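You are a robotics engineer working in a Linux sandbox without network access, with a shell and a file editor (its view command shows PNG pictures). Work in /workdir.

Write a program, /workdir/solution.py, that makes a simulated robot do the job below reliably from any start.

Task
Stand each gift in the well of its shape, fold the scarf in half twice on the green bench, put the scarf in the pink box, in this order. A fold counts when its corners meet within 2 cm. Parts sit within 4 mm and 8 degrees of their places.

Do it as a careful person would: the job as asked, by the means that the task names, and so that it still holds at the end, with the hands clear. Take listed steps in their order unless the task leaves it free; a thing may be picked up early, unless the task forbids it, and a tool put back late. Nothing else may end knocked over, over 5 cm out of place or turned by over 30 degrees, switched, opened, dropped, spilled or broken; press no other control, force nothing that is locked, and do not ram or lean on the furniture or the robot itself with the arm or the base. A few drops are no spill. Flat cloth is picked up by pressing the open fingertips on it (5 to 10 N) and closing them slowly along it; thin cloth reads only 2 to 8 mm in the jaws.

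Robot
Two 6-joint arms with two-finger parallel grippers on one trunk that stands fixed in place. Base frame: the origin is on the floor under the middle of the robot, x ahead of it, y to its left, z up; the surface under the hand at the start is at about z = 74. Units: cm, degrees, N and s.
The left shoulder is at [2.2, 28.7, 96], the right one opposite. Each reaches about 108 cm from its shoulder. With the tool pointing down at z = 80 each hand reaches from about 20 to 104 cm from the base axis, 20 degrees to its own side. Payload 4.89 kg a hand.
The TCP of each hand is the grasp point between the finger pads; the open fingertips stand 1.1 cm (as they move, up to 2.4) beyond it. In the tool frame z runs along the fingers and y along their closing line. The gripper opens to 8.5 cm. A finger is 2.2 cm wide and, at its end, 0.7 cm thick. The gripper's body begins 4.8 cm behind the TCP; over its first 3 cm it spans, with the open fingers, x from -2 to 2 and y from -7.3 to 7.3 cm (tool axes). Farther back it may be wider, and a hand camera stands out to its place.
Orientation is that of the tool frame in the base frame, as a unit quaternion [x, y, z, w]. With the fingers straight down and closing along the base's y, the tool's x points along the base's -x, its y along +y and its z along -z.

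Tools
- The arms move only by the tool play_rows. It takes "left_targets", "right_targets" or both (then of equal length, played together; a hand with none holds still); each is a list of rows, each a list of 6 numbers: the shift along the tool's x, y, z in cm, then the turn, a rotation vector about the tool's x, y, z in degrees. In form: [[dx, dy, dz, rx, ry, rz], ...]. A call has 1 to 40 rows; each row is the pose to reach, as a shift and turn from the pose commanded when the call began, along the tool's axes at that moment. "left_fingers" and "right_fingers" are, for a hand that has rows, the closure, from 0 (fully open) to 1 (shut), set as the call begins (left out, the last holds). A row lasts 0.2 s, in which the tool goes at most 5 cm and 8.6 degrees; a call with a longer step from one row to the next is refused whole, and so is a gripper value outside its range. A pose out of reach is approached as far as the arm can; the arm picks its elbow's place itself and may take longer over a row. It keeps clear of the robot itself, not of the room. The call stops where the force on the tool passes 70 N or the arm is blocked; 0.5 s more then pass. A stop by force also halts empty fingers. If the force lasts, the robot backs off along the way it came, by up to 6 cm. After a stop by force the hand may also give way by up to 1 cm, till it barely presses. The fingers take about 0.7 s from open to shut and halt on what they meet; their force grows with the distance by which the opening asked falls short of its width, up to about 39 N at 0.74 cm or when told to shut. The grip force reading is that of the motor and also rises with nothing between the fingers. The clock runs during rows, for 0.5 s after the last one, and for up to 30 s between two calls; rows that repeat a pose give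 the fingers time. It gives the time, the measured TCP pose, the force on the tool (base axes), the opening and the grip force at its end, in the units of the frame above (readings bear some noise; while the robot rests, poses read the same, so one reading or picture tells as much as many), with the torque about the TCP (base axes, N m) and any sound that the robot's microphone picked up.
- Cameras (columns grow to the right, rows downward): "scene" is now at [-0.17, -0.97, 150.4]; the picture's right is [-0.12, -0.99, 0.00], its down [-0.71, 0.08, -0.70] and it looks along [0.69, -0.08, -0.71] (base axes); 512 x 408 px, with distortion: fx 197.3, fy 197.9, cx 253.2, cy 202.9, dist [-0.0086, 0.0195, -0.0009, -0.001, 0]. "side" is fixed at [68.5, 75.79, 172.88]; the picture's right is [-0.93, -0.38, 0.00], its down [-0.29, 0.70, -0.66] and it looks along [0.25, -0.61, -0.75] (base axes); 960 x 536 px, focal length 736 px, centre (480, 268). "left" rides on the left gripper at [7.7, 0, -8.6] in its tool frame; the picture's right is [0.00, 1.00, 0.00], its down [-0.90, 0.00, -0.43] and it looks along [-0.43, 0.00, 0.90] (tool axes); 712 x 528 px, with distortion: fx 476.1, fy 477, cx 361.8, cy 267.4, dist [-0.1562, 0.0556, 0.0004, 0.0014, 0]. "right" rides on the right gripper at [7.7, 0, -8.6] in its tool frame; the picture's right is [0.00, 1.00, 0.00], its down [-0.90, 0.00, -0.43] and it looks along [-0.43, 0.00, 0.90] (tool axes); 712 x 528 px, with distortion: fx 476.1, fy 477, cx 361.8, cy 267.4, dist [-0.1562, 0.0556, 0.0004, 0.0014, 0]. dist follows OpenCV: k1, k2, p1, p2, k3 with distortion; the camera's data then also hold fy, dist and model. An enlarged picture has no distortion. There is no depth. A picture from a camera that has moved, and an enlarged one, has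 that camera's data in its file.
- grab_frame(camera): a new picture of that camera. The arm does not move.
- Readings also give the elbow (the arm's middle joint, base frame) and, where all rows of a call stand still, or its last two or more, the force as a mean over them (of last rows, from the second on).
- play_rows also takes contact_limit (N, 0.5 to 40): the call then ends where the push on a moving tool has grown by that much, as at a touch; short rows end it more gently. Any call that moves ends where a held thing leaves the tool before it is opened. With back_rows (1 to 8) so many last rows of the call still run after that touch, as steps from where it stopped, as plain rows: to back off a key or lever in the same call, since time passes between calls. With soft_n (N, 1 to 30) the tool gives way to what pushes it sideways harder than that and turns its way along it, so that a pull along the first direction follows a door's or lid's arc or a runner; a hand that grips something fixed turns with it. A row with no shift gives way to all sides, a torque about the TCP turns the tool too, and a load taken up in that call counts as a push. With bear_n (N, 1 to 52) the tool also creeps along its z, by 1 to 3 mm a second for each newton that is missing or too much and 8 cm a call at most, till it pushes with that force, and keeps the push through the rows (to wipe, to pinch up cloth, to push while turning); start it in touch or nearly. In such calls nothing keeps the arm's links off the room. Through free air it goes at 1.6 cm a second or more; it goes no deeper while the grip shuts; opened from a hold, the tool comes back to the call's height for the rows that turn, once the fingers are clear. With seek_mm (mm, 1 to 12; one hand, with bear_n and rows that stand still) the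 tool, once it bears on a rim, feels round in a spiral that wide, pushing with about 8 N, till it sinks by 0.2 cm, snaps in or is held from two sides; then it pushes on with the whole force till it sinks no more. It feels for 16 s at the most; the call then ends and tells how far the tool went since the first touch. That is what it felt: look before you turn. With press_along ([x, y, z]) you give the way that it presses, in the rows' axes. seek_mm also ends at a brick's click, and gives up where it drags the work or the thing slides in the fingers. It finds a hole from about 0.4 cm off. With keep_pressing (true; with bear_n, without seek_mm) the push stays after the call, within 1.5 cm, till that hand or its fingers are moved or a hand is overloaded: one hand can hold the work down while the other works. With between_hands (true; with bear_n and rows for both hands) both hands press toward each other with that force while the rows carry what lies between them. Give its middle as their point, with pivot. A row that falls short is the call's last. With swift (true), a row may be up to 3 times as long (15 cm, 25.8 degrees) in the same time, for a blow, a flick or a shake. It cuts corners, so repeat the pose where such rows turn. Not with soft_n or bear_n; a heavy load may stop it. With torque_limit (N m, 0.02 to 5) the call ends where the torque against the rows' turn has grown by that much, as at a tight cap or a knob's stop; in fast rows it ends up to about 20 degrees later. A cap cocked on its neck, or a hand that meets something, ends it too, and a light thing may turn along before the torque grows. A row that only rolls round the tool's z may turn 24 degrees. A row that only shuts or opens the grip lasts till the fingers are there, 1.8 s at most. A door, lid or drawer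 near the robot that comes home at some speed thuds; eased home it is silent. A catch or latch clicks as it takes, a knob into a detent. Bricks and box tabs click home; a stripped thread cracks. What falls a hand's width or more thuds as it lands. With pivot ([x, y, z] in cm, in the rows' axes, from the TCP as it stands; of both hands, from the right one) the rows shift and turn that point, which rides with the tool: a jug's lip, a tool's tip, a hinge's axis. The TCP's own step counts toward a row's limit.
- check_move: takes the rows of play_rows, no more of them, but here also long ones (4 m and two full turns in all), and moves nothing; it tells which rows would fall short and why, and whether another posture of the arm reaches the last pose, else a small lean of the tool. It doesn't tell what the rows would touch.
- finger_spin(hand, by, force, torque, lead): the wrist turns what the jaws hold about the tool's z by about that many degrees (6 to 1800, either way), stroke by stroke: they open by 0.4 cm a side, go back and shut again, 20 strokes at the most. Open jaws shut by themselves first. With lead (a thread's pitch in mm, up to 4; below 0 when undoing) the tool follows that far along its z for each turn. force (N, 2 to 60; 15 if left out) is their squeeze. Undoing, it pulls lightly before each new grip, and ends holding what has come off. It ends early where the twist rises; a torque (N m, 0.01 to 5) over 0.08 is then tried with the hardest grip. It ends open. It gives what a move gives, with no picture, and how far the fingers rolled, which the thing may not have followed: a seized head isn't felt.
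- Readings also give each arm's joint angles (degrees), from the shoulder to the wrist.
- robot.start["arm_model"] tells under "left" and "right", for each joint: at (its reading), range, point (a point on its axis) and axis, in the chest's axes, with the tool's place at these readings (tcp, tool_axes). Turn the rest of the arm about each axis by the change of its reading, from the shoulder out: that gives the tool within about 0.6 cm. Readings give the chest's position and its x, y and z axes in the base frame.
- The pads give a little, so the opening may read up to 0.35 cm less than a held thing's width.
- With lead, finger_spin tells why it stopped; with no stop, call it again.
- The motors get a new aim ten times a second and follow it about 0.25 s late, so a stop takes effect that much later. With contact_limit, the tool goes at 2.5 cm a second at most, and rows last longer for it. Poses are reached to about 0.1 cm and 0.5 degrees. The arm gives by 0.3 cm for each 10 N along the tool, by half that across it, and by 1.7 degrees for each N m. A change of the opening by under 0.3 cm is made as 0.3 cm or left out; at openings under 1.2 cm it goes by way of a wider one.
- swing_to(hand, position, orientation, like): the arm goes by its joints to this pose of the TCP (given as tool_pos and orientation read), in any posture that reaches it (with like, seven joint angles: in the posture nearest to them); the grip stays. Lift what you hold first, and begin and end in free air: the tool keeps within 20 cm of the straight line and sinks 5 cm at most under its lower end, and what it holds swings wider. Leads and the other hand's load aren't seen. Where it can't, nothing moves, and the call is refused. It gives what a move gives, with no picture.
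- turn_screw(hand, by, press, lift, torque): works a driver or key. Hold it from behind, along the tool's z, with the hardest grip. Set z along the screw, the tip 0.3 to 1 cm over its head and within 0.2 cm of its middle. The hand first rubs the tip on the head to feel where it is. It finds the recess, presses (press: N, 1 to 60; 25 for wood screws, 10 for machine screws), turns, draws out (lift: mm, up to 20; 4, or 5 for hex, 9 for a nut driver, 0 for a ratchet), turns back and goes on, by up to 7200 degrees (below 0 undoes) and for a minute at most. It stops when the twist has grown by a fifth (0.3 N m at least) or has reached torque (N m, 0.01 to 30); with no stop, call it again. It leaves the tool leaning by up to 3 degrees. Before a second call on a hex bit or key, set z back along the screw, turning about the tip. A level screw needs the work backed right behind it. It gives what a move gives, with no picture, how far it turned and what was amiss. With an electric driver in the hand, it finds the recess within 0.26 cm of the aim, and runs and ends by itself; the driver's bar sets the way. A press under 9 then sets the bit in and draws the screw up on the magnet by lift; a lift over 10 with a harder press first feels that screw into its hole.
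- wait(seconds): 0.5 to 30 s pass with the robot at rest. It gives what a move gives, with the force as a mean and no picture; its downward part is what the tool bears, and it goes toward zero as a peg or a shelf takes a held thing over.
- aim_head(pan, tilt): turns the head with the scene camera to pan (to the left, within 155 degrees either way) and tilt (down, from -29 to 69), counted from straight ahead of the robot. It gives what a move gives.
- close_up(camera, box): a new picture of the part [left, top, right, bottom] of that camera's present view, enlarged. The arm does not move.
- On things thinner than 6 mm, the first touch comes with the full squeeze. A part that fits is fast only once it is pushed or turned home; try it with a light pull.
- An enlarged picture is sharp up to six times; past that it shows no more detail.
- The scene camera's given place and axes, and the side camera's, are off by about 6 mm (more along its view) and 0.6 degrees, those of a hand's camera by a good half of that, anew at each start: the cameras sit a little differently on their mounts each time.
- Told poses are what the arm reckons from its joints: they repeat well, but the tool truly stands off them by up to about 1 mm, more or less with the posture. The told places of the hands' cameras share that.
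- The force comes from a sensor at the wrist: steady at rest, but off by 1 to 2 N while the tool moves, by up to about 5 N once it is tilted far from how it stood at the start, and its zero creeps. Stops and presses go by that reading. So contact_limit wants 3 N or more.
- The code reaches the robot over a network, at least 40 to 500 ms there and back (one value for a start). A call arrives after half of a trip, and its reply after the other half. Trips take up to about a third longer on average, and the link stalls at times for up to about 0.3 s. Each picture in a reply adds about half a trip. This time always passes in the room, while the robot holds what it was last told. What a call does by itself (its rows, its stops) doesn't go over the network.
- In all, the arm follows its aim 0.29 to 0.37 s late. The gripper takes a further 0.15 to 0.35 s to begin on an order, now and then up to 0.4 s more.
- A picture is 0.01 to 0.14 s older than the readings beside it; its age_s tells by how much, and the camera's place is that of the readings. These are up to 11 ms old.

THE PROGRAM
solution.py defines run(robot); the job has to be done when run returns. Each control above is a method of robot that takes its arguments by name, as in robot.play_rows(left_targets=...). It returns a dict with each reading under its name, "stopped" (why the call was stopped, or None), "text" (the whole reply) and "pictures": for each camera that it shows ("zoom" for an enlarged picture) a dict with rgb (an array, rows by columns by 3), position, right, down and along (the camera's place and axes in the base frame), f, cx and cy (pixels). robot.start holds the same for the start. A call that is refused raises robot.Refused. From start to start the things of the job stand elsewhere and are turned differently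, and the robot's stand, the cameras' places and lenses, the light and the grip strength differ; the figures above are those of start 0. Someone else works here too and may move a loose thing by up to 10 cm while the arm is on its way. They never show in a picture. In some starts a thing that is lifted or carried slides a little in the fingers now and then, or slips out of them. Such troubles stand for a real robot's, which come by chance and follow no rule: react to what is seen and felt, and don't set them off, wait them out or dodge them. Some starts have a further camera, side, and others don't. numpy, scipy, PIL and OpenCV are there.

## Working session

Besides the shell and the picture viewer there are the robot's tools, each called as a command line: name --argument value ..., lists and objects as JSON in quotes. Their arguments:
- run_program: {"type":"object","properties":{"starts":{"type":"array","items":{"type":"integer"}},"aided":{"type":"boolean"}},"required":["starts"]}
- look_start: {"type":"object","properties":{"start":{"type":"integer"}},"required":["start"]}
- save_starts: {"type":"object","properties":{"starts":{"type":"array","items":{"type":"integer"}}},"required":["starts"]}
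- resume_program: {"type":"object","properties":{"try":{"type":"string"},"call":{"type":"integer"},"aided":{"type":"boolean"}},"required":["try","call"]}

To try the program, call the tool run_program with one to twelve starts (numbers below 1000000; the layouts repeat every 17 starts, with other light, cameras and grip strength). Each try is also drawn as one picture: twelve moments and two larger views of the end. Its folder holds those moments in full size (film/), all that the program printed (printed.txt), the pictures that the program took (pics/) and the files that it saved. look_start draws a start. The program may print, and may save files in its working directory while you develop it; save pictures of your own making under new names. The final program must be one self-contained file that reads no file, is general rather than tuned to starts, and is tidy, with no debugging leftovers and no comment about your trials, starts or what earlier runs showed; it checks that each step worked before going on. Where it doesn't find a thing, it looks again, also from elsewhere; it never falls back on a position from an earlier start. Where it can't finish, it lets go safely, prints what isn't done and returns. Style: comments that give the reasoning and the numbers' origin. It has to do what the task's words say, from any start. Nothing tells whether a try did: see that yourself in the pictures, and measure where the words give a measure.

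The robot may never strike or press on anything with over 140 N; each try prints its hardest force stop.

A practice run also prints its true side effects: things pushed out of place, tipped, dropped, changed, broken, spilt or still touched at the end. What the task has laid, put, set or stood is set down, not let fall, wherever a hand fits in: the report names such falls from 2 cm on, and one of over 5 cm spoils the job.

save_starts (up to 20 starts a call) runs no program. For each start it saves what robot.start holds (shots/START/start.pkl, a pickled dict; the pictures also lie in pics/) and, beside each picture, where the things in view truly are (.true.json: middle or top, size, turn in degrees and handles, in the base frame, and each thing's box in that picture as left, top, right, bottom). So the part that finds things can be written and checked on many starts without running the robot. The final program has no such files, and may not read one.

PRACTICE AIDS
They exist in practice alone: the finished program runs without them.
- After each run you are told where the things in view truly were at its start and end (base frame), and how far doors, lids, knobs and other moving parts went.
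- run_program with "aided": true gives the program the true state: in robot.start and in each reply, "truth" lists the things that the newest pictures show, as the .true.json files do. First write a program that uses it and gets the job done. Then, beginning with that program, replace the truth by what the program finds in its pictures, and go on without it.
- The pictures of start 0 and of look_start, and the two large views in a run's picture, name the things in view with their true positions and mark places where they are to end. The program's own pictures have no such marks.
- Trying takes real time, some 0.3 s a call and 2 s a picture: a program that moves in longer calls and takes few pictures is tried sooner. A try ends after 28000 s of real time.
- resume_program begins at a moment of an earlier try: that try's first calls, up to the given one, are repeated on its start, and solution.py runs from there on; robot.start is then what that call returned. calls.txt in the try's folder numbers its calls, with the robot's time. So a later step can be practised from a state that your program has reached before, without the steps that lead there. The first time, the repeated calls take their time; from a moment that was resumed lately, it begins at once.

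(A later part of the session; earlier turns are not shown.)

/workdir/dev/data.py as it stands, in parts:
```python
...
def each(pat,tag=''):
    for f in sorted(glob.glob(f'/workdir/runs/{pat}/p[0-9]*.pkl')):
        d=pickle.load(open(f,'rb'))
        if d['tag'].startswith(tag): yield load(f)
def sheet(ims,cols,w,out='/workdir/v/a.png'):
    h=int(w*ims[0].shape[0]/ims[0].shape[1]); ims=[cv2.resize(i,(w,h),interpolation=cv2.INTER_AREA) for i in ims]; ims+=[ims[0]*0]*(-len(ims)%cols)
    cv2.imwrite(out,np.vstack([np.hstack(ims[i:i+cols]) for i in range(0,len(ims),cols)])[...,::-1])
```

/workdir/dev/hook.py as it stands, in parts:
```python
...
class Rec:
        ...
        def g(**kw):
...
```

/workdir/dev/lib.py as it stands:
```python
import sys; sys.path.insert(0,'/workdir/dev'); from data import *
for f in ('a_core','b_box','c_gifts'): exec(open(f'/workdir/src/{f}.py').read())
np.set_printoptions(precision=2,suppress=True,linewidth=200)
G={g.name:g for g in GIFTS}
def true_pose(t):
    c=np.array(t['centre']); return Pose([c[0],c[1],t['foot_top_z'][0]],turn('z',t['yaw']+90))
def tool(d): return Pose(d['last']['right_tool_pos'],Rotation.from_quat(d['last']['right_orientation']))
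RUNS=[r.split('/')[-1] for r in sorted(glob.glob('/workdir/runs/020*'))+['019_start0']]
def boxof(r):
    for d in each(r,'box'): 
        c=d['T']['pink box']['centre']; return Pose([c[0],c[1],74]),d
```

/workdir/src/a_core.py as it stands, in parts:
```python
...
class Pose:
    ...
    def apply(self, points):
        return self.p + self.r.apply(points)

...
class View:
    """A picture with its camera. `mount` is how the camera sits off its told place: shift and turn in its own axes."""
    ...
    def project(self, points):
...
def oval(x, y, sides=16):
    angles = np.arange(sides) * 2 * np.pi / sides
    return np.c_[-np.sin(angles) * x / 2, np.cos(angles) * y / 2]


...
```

```bash
cd /workdir && cat dev/base.py dev/cl.py; for f in e7 e8 e9 e12 e14; do echo "#### $f"; cat dev/$f.py; done
```

```text
import numpy as np, cv2, pickle, time
from scipy.spatial.transform import Rotation as Rot, Slerp

_log=open('log.txt','w')
def log(*a): print(*a,file=_log,flush=True)
DOWN = Rot.from_quat([0, 1, 0, 0])
def ori(yaw=0, lean=0, roll=0):
    """fingers down, turned by yaw about z; lean>0 tips the fingers away from the camera side (forward)"""
    return Rot.from_euler('z', yaw, degrees=True) * Rot.from_euler('x', roll, degrees=True) * Rot.from_euler('y', -lean, degrees=True) * DOWN

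class B:
    def __init__(s, robot):
        s.r = robot; s.last = robot.start; s.n = 0
    def pose(s, h):
        return np.array(s.last[h + '_tool_pos']), Rot.from_quat(s.last[h + '_orientation'])
    def rows(s, h, p, R, n):
        p0, R0 = s.pose(h)
        d = R0.inv().apply(np.array(p) - p0); w = (R0.inv() * R).as_rotvec(degrees=True)
        return [list(map(float, np.r_[d, w] * k / n)) for k in range(1, n + 1)]
    def need(s, h, p, R, step=4.0, turn=8.0):
        p0, R0 = s.pose(h)
        return max(1, int(np.ceil(max(np.linalg.norm(np.array(p) - p0) / step, np.degrees((R0.inv() * R).magnitude()) / turn))))
    def go(s, step=4.0, turn=8.0, hold=0, left=None, right=None, **kw):
        t = {h: v for h, v in (('left', left), ('right', right)) if v is not None}
        n = max(s.need(h, v[0], v[1], step, turn) for h, v in t.items())
        for h, v in t.items():
            rows = s.rows(h, v[0], v[1], n)
            kw[h + '_targets'] = rows + [rows[-1]] * hold
            if len(v) > 2: kw[h + '_fingers'] = v[2]
        s.last = s.r.play_rows(**kw)
        return s.last
    def pic(s, cam, name=None, box=None):
        rep = s.r.grab_frame(camera=cam) if box is None else s.r.close_up(camera=cam, box=box)
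        p = list(rep['pictures'].values())[0]
        if name:
            pickle.dump({'pic': p, 'rep': {k: v for k, v in rep.items() if k != 'pictures'}, 'last': {k: v for k, v in s.last.items() if k != 'pictures'}}, open(name + '.pkl', 'wb'))
        return p
    def still(s, n=2, hands=('left',), **kw):
        for h in hands: kw[h + '_targets'] = [[0.0] * 6] * n
        s.last = s.r.play_rows(**kw); return s.last
    def show(s, tag, hands=('left','right')):
        r = s.last
        log(tag, 't', r['clock'], 'stop', (r['stopped'] or '')[-70:-40], *[f"| {h[0]} {r[h+'_tool_pos']} F {r[h+'_wrist_force']} w {r[h+'_grip_width']} g {r[h+'_grasp_force']}" for h in hands])
    def side(s, centre, half=22, cam='side'):
        if not hasattr(s,'sp'): s.sp = s.r.start['pictures'].get(cam) or s.r.grab_frame(camera=cam)['pictures'][cam]
        p = s.sp
        d = np.array(centre) - p['position']; z = d @ p['along']
        u = p['cx'] + p['f'] * (d @ p['right']) / z; v = p['cy'] + p['f'] * (d @ p['down']) / z; r = p['f'] * half / z
        H, W = p['rgb'].shape[:2]
        rep = s.r.close_up(camera=cam, box=[int(max(0, u - r * 1.5)), int(max(0, v - r)), int(min(W, u + r * 1.5)), int(min(H, v + r))])
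        for t in rep.get('truth', []):
            if t['name'] == 'scarf': log('   scarf', {k: v for k, v in t.items() if k not in ('name', 'box','corners')}); s.scarf = t
        return rep
import os,re
def variant(): return int(re.search(r'start(\d+)',os.getcwd()).group(1))//17
def tip(w): return np.interp(w,[0,1.72,3.04,4.25,6.44,8.5],[2.44,2.42,2.37,2.22,1.8,1.1])
def pinch(b,h,xy,yaw,w0=8.5,force=7,stepw=1.0,pics=True,z=74):
    P=np.array([xy[0],xy[1],z+tip(w0)+1.0])
    b.go(**{h:(P+[0,0,7],ori(yaw),1-w0/8.5)})
    b.go(**{h:(P,ori(yaw))})
    b.go(**{h:(P-[0,0,2],ori(yaw))},step=0.3,contact_limit=3); b.show('touch',(h,))
    b.still(2,(h,),bear_n=force)
    ws=list(np.arange(w0-stepw,1.0,-stepw))+[0]
    for i,w in enumerate(ws):
        b.still(2,(h,),bear_n=force,**{h+'_fingers':1-w/8.5})
        if pics and i==len(ws)//2: b.pic(h)
    b.show('close',(h,))
    if pics: b.pic(h)
    return P
def corners0(robot):
    c=np.array([t for t in robot.start['truth'] if t['name']=='scarf'][0]['own_corners'])[:,:2]
    c=c[np.argsort(c[:,0])]; n=c[:2][np.argsort(c[:2,1])]; f=c[2:][np.argsort(c[2:,1])]
    return n[0],n[1],f[0],f[1]
def watch(b,at,frm):
    """point the right hand's camera at a place"""
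    d=np.array(at,float)-np.array(frm,float); yaw=np.degrees(np.arctan2(d[1],d[0])); el=np.degrees(np.arctan2(np.hypot(d[0],d[1]),-d[2]))
    R=ori(yaw,el-25.5+-8); b.go(right=(np.array(frm)-R.apply([7.7,0,-8.6]),R,0))
def path(b,pts,step=2.0,turn=8,**kw):
    """pts: {hand:[(p,R),...]} same count"""
    hs=list(pts); n=len(pts[hs[0]]); rows={h:[] for h in hs}; cur={h:b.pose(h) for h in hs}; st=dict(cur)
    for i in range(n):
        m=max(max(np.linalg.norm(np.array(pts[h][i][0])-cur[h][0])/step,np.degrees((cur[h][1].inv()*pts[h][i][1]).magnitude())/turn) for h in hs); m=max(1,int(np.ceil(m)))
        for h in hs:
            p1,R1=np.array(pts[h][i][0],float),pts[h][i][1]; p0,R0=cur[h]; w=(R0.inv()*R1).as_rotvec()
            for k in range(1,m+1):
                p=p0+(p1-p0)*k/m; R=R0*Rot.from_rotvec(w*k/m)
                rows[h].append((p,R))
            cur[h]=(p1,R1)
    N=len(rows[hs[0]])
    for a in range(0,N,40):
        args=dict(kw)
        for h in hs:
            p0,R0=b.pose(h)
            args[h+'_targets']=[list(map(float,np.r_[R0.inv().apply(p-p0),(R0.inv()*R).as_rotvec(degrees=True)])) for p,R in rows[h][a:a+40]]
        b.last=b.r.play_rows(**args)
    return b.last
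def pinch2(b,T,force=7,stepw=1.0,z=74):
    hs=tuple(T)
    b.go(**{h:(np.r_[T[h][0],z+9],ori(T[h][1]),0) for h in hs})
    b.go(**{h:(np.r_[T[h][0],z+2.3],ori(T[h][1])) for h in hs})
    for h in hs:
        b.go(**{h:(np.r_[T[h][0],z],ori(T[h][1]))},step=0.3,contact_limit=3); b.show('touch',(h,))
    b.still(2,hs,bear_n=force); b.show('bear',hs)
    ws=[7.5,6.4,5.2,3.8,2.2,0]
    for i,w in enumerate(ws):
        b.still(2,hs,bear_n=force,**{h+'_fingers':1-w/8.5 for h in hs})
    b.show('close',hs)
def own(b): return np.array(b.scarf['own_corners'])
def unit(v): return v/np.linalg.norm(v)
def ang(v): return np.degrees(np.arctan2(v[1],v[0]))
def tilt(R,f,phi):
    """lean R so that the fingers point against f (the hand leads)"""
    return Rot.from_rotvec(np.radians(phi)*np.cross([0,0,1],np.r_[f,0]))*R
def lay(b,G,f,phi=45,z=74,run=20,pics=None,zend=3.3):
    """G: hand->(end xy, R upright); lay along f"""
    def at(d,h_,ph): return {h:(np.r_[G[h][0]+f*d,z+h_],tilt(G[h][1],f,ph)) for h in G}
    def thru(*l,**kw): path(b,{h:[at(*q)[h] for q in l] for h in G},**kw); b.show('moved',tuple(G))
    path(b,{h:[(np.r_[b.pose(h)[0][:2],z+22],b.pose(h)[1])] for h in G},step=2)
    thru((-run,22,0),step=2)
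    if pics is not None: b.side(pics)
    thru((-run+2,18,0),(-run+11,9,phi*.6),(-3,zend,phi),(0,zend,phi),step=1.5)
    if pics is not None: b.side(pics)
    b.go(**{h:v+(0.75,) for h,v in at(0,zend,phi).items()},hold=3)
    thru((4,zend+3,phi),(6,zend+12,0),step=2)
def report(b,tag):
    c=own(b); d=np.linalg.norm(c[:,None]-c[None],axis=2)
    log(tag,'dists',np.round(d[np.triu_indices(4,1)],1).tolist(),'open',b.scarf['lies_open'],'top',b.scarf['top_z'])
def overhead(b,h,xy,z=100):
    b.go(**{h:(np.r_[xy[0]-4,xy[1],z],ori(0,-10),0)}); return b.pic(h)

def lay2(b,G,f,prof,z=74,pics=None,rel=0.75):
    def at(d,h_,ph): return {h:(np.r_[G[h][0]+f*d,z+h_],tilt(G[h][1],f,ph)) for h in G}
    def thru(*l,**kw): path(b,{h:[at(*q)[h] for q in l] for h in G},**kw); b.show('moved',tuple(G))
    path(b,{h:[(np.r_[b.pose(h)[0][:2],z+22],b.pose(h)[1])] for h in G},step=2.5)
    thru(prof[0],step=2.5)
    if pics is not None: b.side(pics,30)
    thru(*prof[1:],step=2)
    if pics is not None: b.side(pics)
    d,zend,phi=prof[-1]
    b.go(**{h:v+(rel,) for h,v in at(*prof[-1]).items()},hold=3)
    thru((d+4,zend+3,phi),(d+6,zend+12,0),step=3)
def nextvar():
    f='/workdir/dev/counter'; k=int(open(f).read()); open(f,'w').write(str(k+1)); return k
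def press(b,T,force=4,z=74,w=8.5):
    hs=tuple(T)
    b.go(**{h:(np.r_[T[h][0],z+9],ori(T[h][1]),1-w/8.5) for h in hs})
    b.go(**{h:(np.r_[T[h][0],z+tip(w)+0.9],ori(T[h][1])) for h in hs})
    for h in hs:
        b.go(**{h:(np.r_[T[h][0],z],ori(T[h][1]))},step=0.3,contact_limit=3); b.show('touch',(h,))
def rot2(a): a=np.radians(a); return np.array([[np.cos(a),-np.sin(a)],[np.sin(a),np.cos(a)]])
def drag(b,T,c0,c1,da,force=4,spread=0,step=1.5,n=1):
    hs=tuple(T); z={h:b.pose(h)[0][2] for h in hs}; pts={h:[] for h in hs}; m=np.mean([T[h][0] for h in hs],0)
    for i in range(1,n+1):
        s=i/n
        for h in hs:
            q=T[h][0]+(unit(T[h][0]-m)*spread*s if spread else 0)
            pts[h].append((np.r_[c0+(c1-c0)*s+rot2(da*s)@(q-c0),z[h]],ori(T[h][1]+da*s)))
    path(b,pts,step=step,bear_n=force); b.show('dragged')
    path(b,{h:[(b.pose(h)[0]+[0,0,6],b.pose(h)[1])] for h in hs},step=3)
def jaw(h,tipp,phi,toe=0):
    """pose with shut tips at tipp, fingers leaning phi from straight down toward +x"""
    s=1 if h=='left' else -1
    R=Rot.from_euler('y',-phi,degrees=True)*Rot.from_euler('x',-s*toe,degrees=True)*ori(-90*s)
    return np.array(tipp,float)-R.apply([0,0,2.44]),R
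#### e7
def run(robot):
    b = B(robot); k=variant(); XE=58.5
    over,phi=[(3.3,62),(4.0,50)][k]
    NR,NL,FR,FL=corners0(robot); u=unit(NL-NR); f=np.array([u[1],-u[0]]); a=ang(f); M=(NR+NL)/2
    T={'left':(NL+f*6-u*6.5,a),'right':(NR+f*6+u*6.5,a)}
    press(b,T); Y=6.0
    drag(b,T,M,np.array([XE-over,Y]),-a,spread=0.45)
    b.side([70,5,74],28); c=own(b); ys={'left':c[0,1]-2,'right':c[1,1]+2}
    path(b,{h:[jaw(h,[XE-5,ys[h],84],30),jaw(h,[XE-5,ys[h],76],phi)] for h in ys},step=4); b.show('before')
    b.go(**{h:jaw(h,[XE-.4,ys[h],74.1],phi)+(0.15,) for h in ys},step=2); b.show('at'); log([b.last[h+'_joint angles'] for h in ys])
    b.pic('left')
    b.still(4,('left','right'),left_fingers=0.7,right_fingers=0.7); b.pic('left')
    b.still(4,('left','right'),left_fingers=1,right_fingers=1); b.show('shut'); b.pic('left'); b.side([70,5,74],28)
    g=over-0.4; r=18-g; xc=XE+2
    path(b,{h:[jaw(h,[XE-4,ys[h],76],phi),jaw(h,[xc-r*np.cos(.4),ys[h],74+r*np.sin(.4)],50)] for h in ys},step=1.5); b.show('pulled')
    b.side([70,5,74],28); b.pic('left'); c=own(b)
    end={'left':c[3]+[-g,-2,0.8],'right':c[2]+[-g,2,0.8]}; xc=(end['left'][0]+end['right'][0])/2-r
    pts={h:[] for h in ys}
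    for t in np.linspace(0.6,np.pi-0.35,7):
        s=(t-.4)/(np.pi-.4)
        for h in ys: pts[h].append(jaw(h,[xc-r*np.cos(t)*0.97,ys[h]*(1-s)+end[h][1]*s,74+r*np.sin(t)*0.85],50*(1-s)-10*s))
    for h in ys: pts[h].append(jaw(h,end[h],-10))
    path(b,pts,step=2); b.show('over'); b.side([70,5,74],28)
    b.still(4,('left','right'),left_fingers=0,right_fingers=0)
    path(b,{h:[(b.pose(h)[0]+[0,0,12],b.pose(h)[1])] for h in ys},step=3)
    b.go(right=([55,-30,100],ori(0)),left=([66,Y,100],ori(0)));  overhead(b,'left',[68,Y]); b.side([70,5,76]); report(b,'fold1')
#### e8
def run(robot):
    b = B(robot); XE=58.5; over=3.3; phi=62
    b.side([70,5,74],28); c=own(b)[:,:2]
    C=np.array([69.5,5.7])
    T={'left':(C+[0,10],-90),'right':(C-[0,10],90)}
    press(b,T)
    hs=tuple(T); z={h:b.pose(h)[0][2] for h in hs}; pts={h:[] for h in hs}
    for s,cx in [(0.1,72),(0.2,74),(0.3,75),(0.4,76),(0.5,76.5),(0.6,76.5),(0.7,76.5),(0.8,76),(0.9,75),(1,73.2)]:
        for h in hs: pts[h].append((np.r_[np.array([cx,5.7])+rot2(-90*s)@(T[h][0]-C),z[h]],ori(T[h][1]-90*s)))
    path(b,pts,step=1.5,bear_n=4); b.show('turned')
    b.side([72,5,74],28)
    path(b,{h:[(b.pose(h)[0]+[0,0,8],b.pose(h)[1])] for h in hs},step=3)
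    b.go(left=([70,25,100],ori(-90)),right=([60,-20,100],ori(90)))
    b.side([72,5,74],28); report(b,'turned')
#### e9
def run(robot):
    b = B(robot); XE=58.5; over=3.0; phi=62; toe=15
    b.side([70,5,74],28); c=own(b)
    ys={'left':12.3,'right':-1.2}; J=lambda h,p,ph: jaw(h,p,ph,toe)
    path(b,{h:[J(h,[XE-5,ys[h]+(4 if h=='left' else -4),88],30),J(h,[XE-5,ys[h],76],phi)] for h in ys},step=4); b.show('before'); log(b.last['text'])
    b.go(**{h:J(h,[XE-.9,ys[h],74.1],phi)+(0.15,) for h in ys},step=2); b.show('at'); log([b.last[h+'_joint angles'] for h in ys])
    b.pic('left'); b.side([60,5,80],28)
    b.still(4,('left','right'),left_fingers=0.7,right_fingers=0.7); b.pic('left')
    b.still(4,('left','right'),left_fingers=1,right_fingers=1); b.show('shut'); b.pic('left'); b.side([70,5,74],28)
    g=over-0.9; r=18-g; xc=XE+2
    path(b,{h:[J(h,[XE-4,ys[h],76],phi),J(h,[xc-r*np.cos(.4),ys[h],74+r*np.sin(.4)],50)] for h in ys},step=1.5); b.show('pulled')
    b.side([70,5,74],28); b.pic('left'); c=own(b)
    far=(c[0]+c[3])/2; far[2]=74
    end={'left':far+[-g,15.5,0.8],'right':far+[-g,2,0.8]}; xc=(end['left'][0]+end['right'][0])/2-r
    pts={h:[] for h in ys}
    for t in np.linspace(0.6,np.pi-0.35,7):
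        s=(t-.4)/(np.pi-.4)
        for h in ys: pts[h].append(J(h,[xc-r*np.cos(t)*0.97,ys[h]*(1-s)+end[h][1]*s,74+r*np.sin(t)*0.85],50*(1-s)-10*s))
    for h in ys: pts[h].append(J(h,end[h],-10))
    path(b,pts,step=2); b.show('over'); b.side([70,5,74],28)
    b.still(4,('left','right'),left_fingers=0,right_fingers=0)
    path(b,{h:[(b.pose(h)[0]+[0,0,12],b.pose(h)[1])] for h in ys},step=3)
    b.go(right=([55,-30,100],ori(0)),left=([66,5,100],ori(0)));  overhead(b,'left',[68,5]);b.go(left=([50,30,100],ori(0))); b.side([70,5,76]); report(b,'fold2')
#### e12
def run(robot):
    b = B(robot); XE=58.5; over=3.2; phi=62; h='right'
    C=np.array([69.3,5.6]); hs=('left','right'); S={'left':1,'right':-1}
    def P(k,c,a,z):
        Rz=Rot.from_euler('z',a,degrees=True); R=Rz*Rot.from_euler('x',-S[k]*20,degrees=True)*ori(-90*S[k])
        return np.r_[c,z]+Rz.apply([0,S[k]*5.5,0])-R.apply([0,0,1.1]),R
    b.go(**{k:P(k,C,0,84)+(0,) for k in hs}); b.go(**{k:P(k,C,0,75.8) for k in hs})
    for k in hs: b.go(**{k:P(k,C,0,73.5)},step=0.3,contact_limit=3); b.show('touch',(k,))
    z=b.pose('left')[0][2]-1.1*np.cos(np.radians(20))
    W=[(C+[3,0],-15),(C+[3,0],-30),(C+[3,0],-45),(C+[3,0],-60),(C+[2,0],-75),(C,-90),(C+[XE-over-60.6,0],-90)]
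    path(b,{k:[P(k,c,a,z) for c,a in W] for k in hs},step=1.5,bear_n=4); b.show('turned'); b.side([70,5,80],28)
    path(b,{k:[(b.pose(k)[0]+[0,0,8],b.pose(k)[1])] for k in hs},step=3)
    b.go(left=([65,30,100],ori(-90)),right=([52,-10,90],ori(90)))
    b.side([70,5,74],28); report(b,'turned'); c=own(b).mean(0)
    J=lambda p,ph: jaw(h,p,ph,0); y=c[1]+2.5
    path(b,{h:[J([XE-5,y,88],30),J([XE-5,y,76],phi)]},step=4)
    b.go(**{h:J([XE-.8,y,74.7],phi)+(0.15,)},step=2); b.show('at'); b.pic(h)
    b.still(4,(h,),right_fingers=0.7); b.still(4,(h,),right_fingers=1); b.show('shut'); b.pic(h)
    def K(p,ph,a):
        q,R=jaw(h,[0,0,0],ph,0); Rz=Rot.from_euler('z',a,degrees=True); return np.array(p)+Rz.apply(q),Rz*R
    path(b,{h:[J([XE-.5,y+1,78],55),J([XE+5,y+4,88],30),J([XE+10,y+7,100],15)]},step=2); b.show('lifted'); b.side([70,5,85],28); report(b,'hang')
    X,Y=84,-32.5
    path(b,{h:[K([X+10,Y+10,100],15,0)]},step=2.5); b.show('over'); b.side([X,Y,85],28); report(b,'hang')
    path(b,{h:[K([X+10,Y+10,96],15,0),K([X+4,Y+4,87],20,0),K([X-2,Y-2,80],25,0),K([X-6.5,Y-6.5,75.6],25,0)]},step=1.5); b.show('laid'); b.side([X,Y,82],28); report(b,'laid')
    b.still(4,(h,),right_fingers=0.5)
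    path(b,{h:[J([X-8.5,Y-6.5,79],25),J([X-10,Y-6.5,88],20)]},step=2)
    b.go(right=([X-5,Y,100],ori(0,-10),0)); b.pic(h); b.go(right=([55,-30,100],ori(0))); b.side([X,Y,76],20); report(b,'end')
#### e14
def run(robot):
    b = B(robot); XE=58.5; phi=62; h='right'
    def J(p,ph,yaw=0):
        R=Rot.from_euler('z',yaw,degrees=True)*jaw('left',[0,0,0],ph)[1]; return np.array(p)-R.apply([0,0,2.44]),R
    y=-3+4.5; al=np.radians(32); e=np.array([np.cos(al),np.sin(al),0]); a=np.array([-e[1],e[0],0])
    b.go(left=([55,40,100],ori(0)),right=([50,-15,92],ori(0)))
    path(b,{h:[J([XE-5,y,88],30),J([XE-5,y,76],phi)]},step=4)
    b.go(**{h:J([XE-.8,y,74.7],phi)+(0.15,)},step=2); b.show('at'); log(b.last['right_joint angles'])
    b.still(4,(h,),right_fingers=0.7); b.still(4,(h,),right_fingers=1); b.show('shut')
    def K(p,be,yaw=0):
        R=Rot.from_euler('z',yaw,degrees=True)*Rot.from_rotvec(a*np.radians(be))*J([0,0,0],90)[1]; return np.array(p)-R.apply([0,0,2.44]),R
    G=np.array([XE-.8,y,74.0]); up=np.array([0,0,1.])
    path(b,{h:[K(G+e*0.5+up*4,40),K(G+e*6+up*12,70),K(G+e*12+up*19,85),K(G+e*13+up*24,85)]},step=2); b.show('lifted'); b.side([70,5,85],28); report(b,'hang')
    X,Y=84,-32.5; E=np.array([X+4.3,Y-6.5,74.4]); e2=np.array([-e[1],e[0],0])
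    path(b,{h:[K(E+e2*28+up*24,85,90),K(E+e2*26+up*20,85,90)]},step=2.5,turn=6); b.show('over'); b.side([X,Y+10,85],28); report(b,'hang')
    path(b,{h:[K(E+e2*19+up*16,80,90),K(E+e2*12+up*10,75,90),K(E+e2*5+up*4.5,70,90),J(E+up*1.6,22,90)]},step=1.5); b.show('laid'); b.side([X,Y,82],28); report(b,'laid'); log(b.last['right_joint angles'])
    b.still(4,(h,),right_fingers=0.55)
    path(b,{h:[J(E+[0,-1.5,5],20,90),J(E+[0,-2,14],10,90)]},step=2)
    b.go(right=([X-5,Y,100],ori(0,-10),0)); b.pic(h); b.go(right=([55,-30,100],ori(0))); b.side([X,Y,76],20); report(b,'end')
```

```bash
cd /workdir/dev && cat > s1.py <<'E'
from lib import *
ims=[]
for r in RUNS:
    for d in each(r,'survey'): ims.append(d['pic']['rgb'])
sheet(ims[:12],4,480)
E
python3 s1.py
```

```text
(no output)
```

View /workdir/v/a.png

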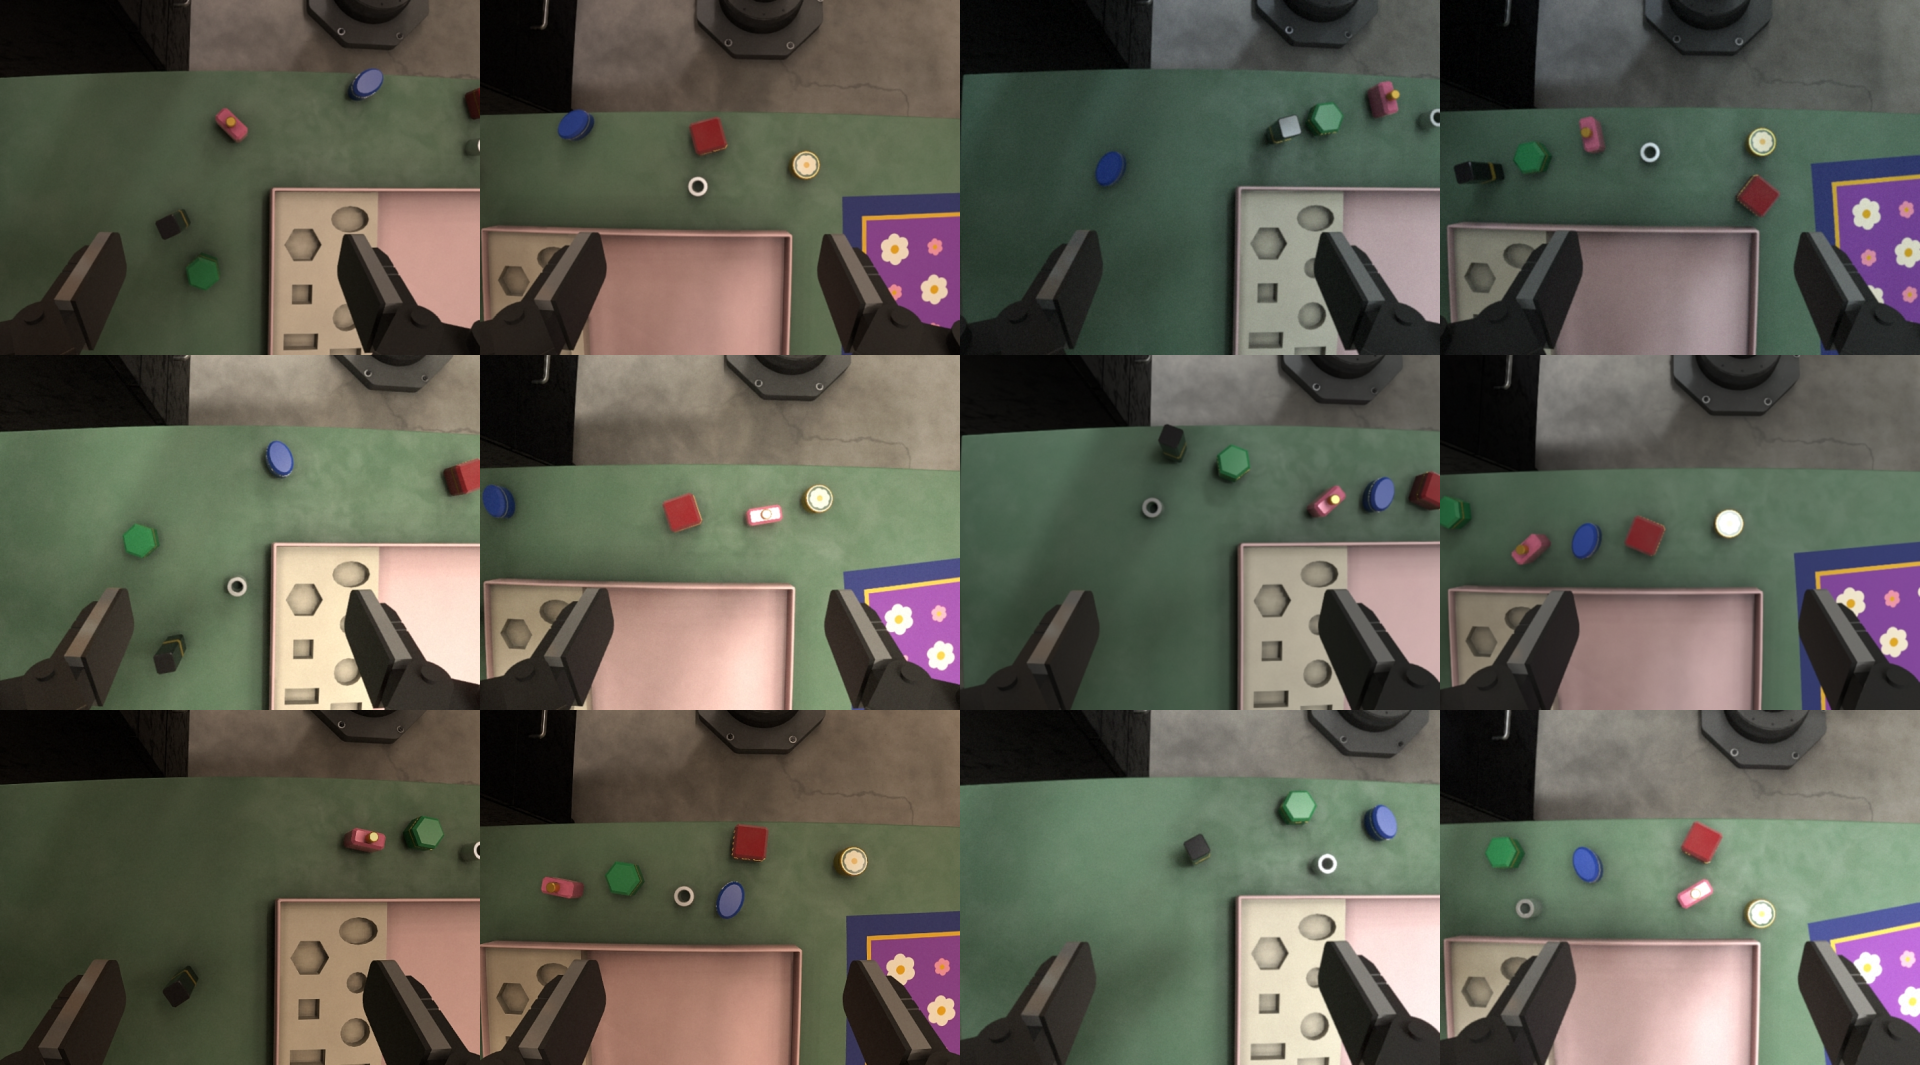

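```bash
cd /workdir/dev && cat > s1.py <<'E'
from lib import *
ims=[]
r='020_start38'
for tag in ('hover','gripped','over','placed'):
    seen=set()
    for d in each(r,tag):
        if d['tag'] in seen: continue
        seen.add(d['tag']); ims.append(d['pic']['rgb'][100:,120:600])
sheet(ims,7,280)
E
python3 s1.py
```

```text
(no output)
```

View /workdir/v/a.png

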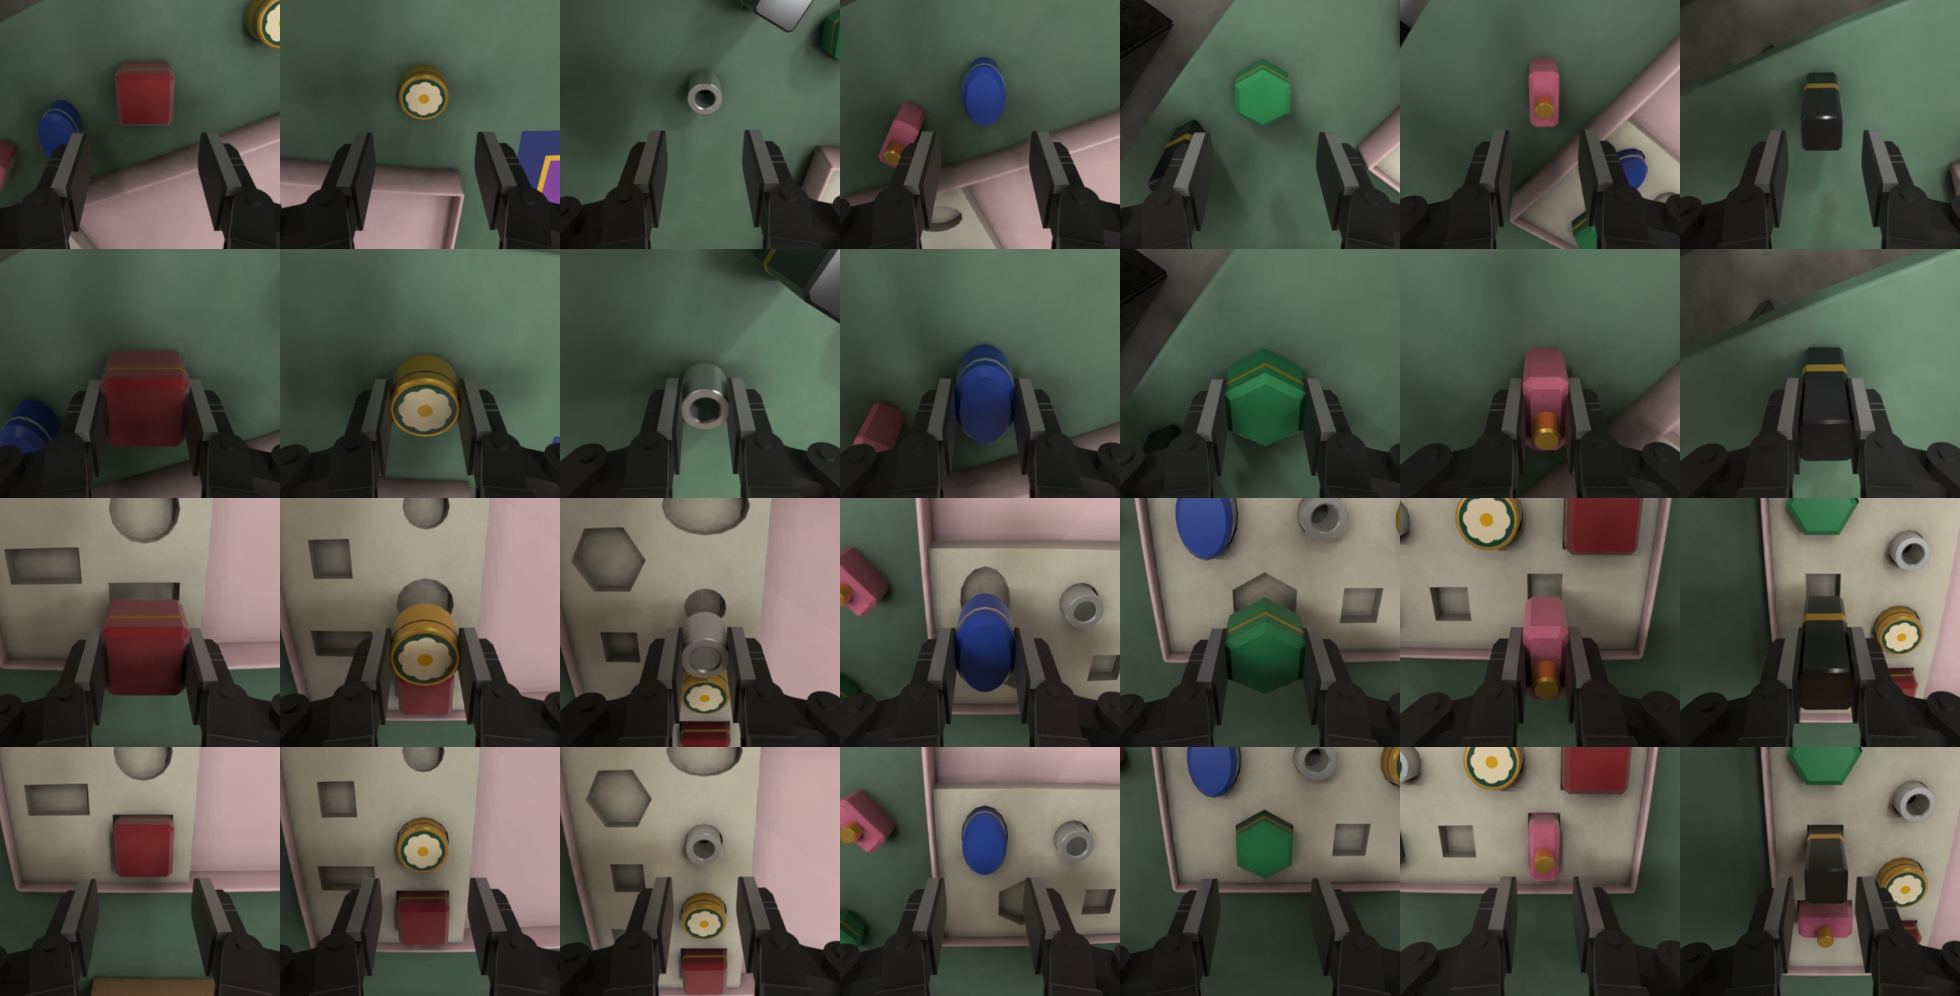

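```bash
cd /workdir/dev && cat > s1.py <<'E'
from lib import *
ims=[]
r='020_start38'
for name in G:
  for d in each(r,'gripped '+name):
    v=View(d['pic'],d['mount']); t=d['T'][name]; p=true_pose(t); g=G[name]
    c=v.project(p.apply([0,0,g.height/2])).astype(int); S=3
    im=cv2.resize(d['pic']['rgb'][c[1]-125:c[1]+125,c[0]-100:c[0]+100],None,fx=S,fy=S,interpolation=cv2.INTER_CUBIC)
    im=np.clip(im*1.6,0,255).astype(np.uint8)
    for ring in g.rings:
        for q in (v.project(p.apply(ring))-c+[100,125]+.5)*S-.5: cv2.circle(im,tuple(np.int32(q)),2,(255,255,0),-1)
    ex={'scarf ring':(.7,2.4),'scent bottle':(.55,4.3)}.get(name)
    if ex:
        for q in (v.project(p.apply(np.c_[oval(2*ex[0],2*ex[0]),[ex[1]]*16]))-c+[100,125]+.5)*S-.5: cv2.circle(im,tuple(np.int32(q)),2,(0,255,255),-1)
    ims.append(im)
sheet(ims,4,500)
E
python3 s1.py
```

```text
(no output)
```

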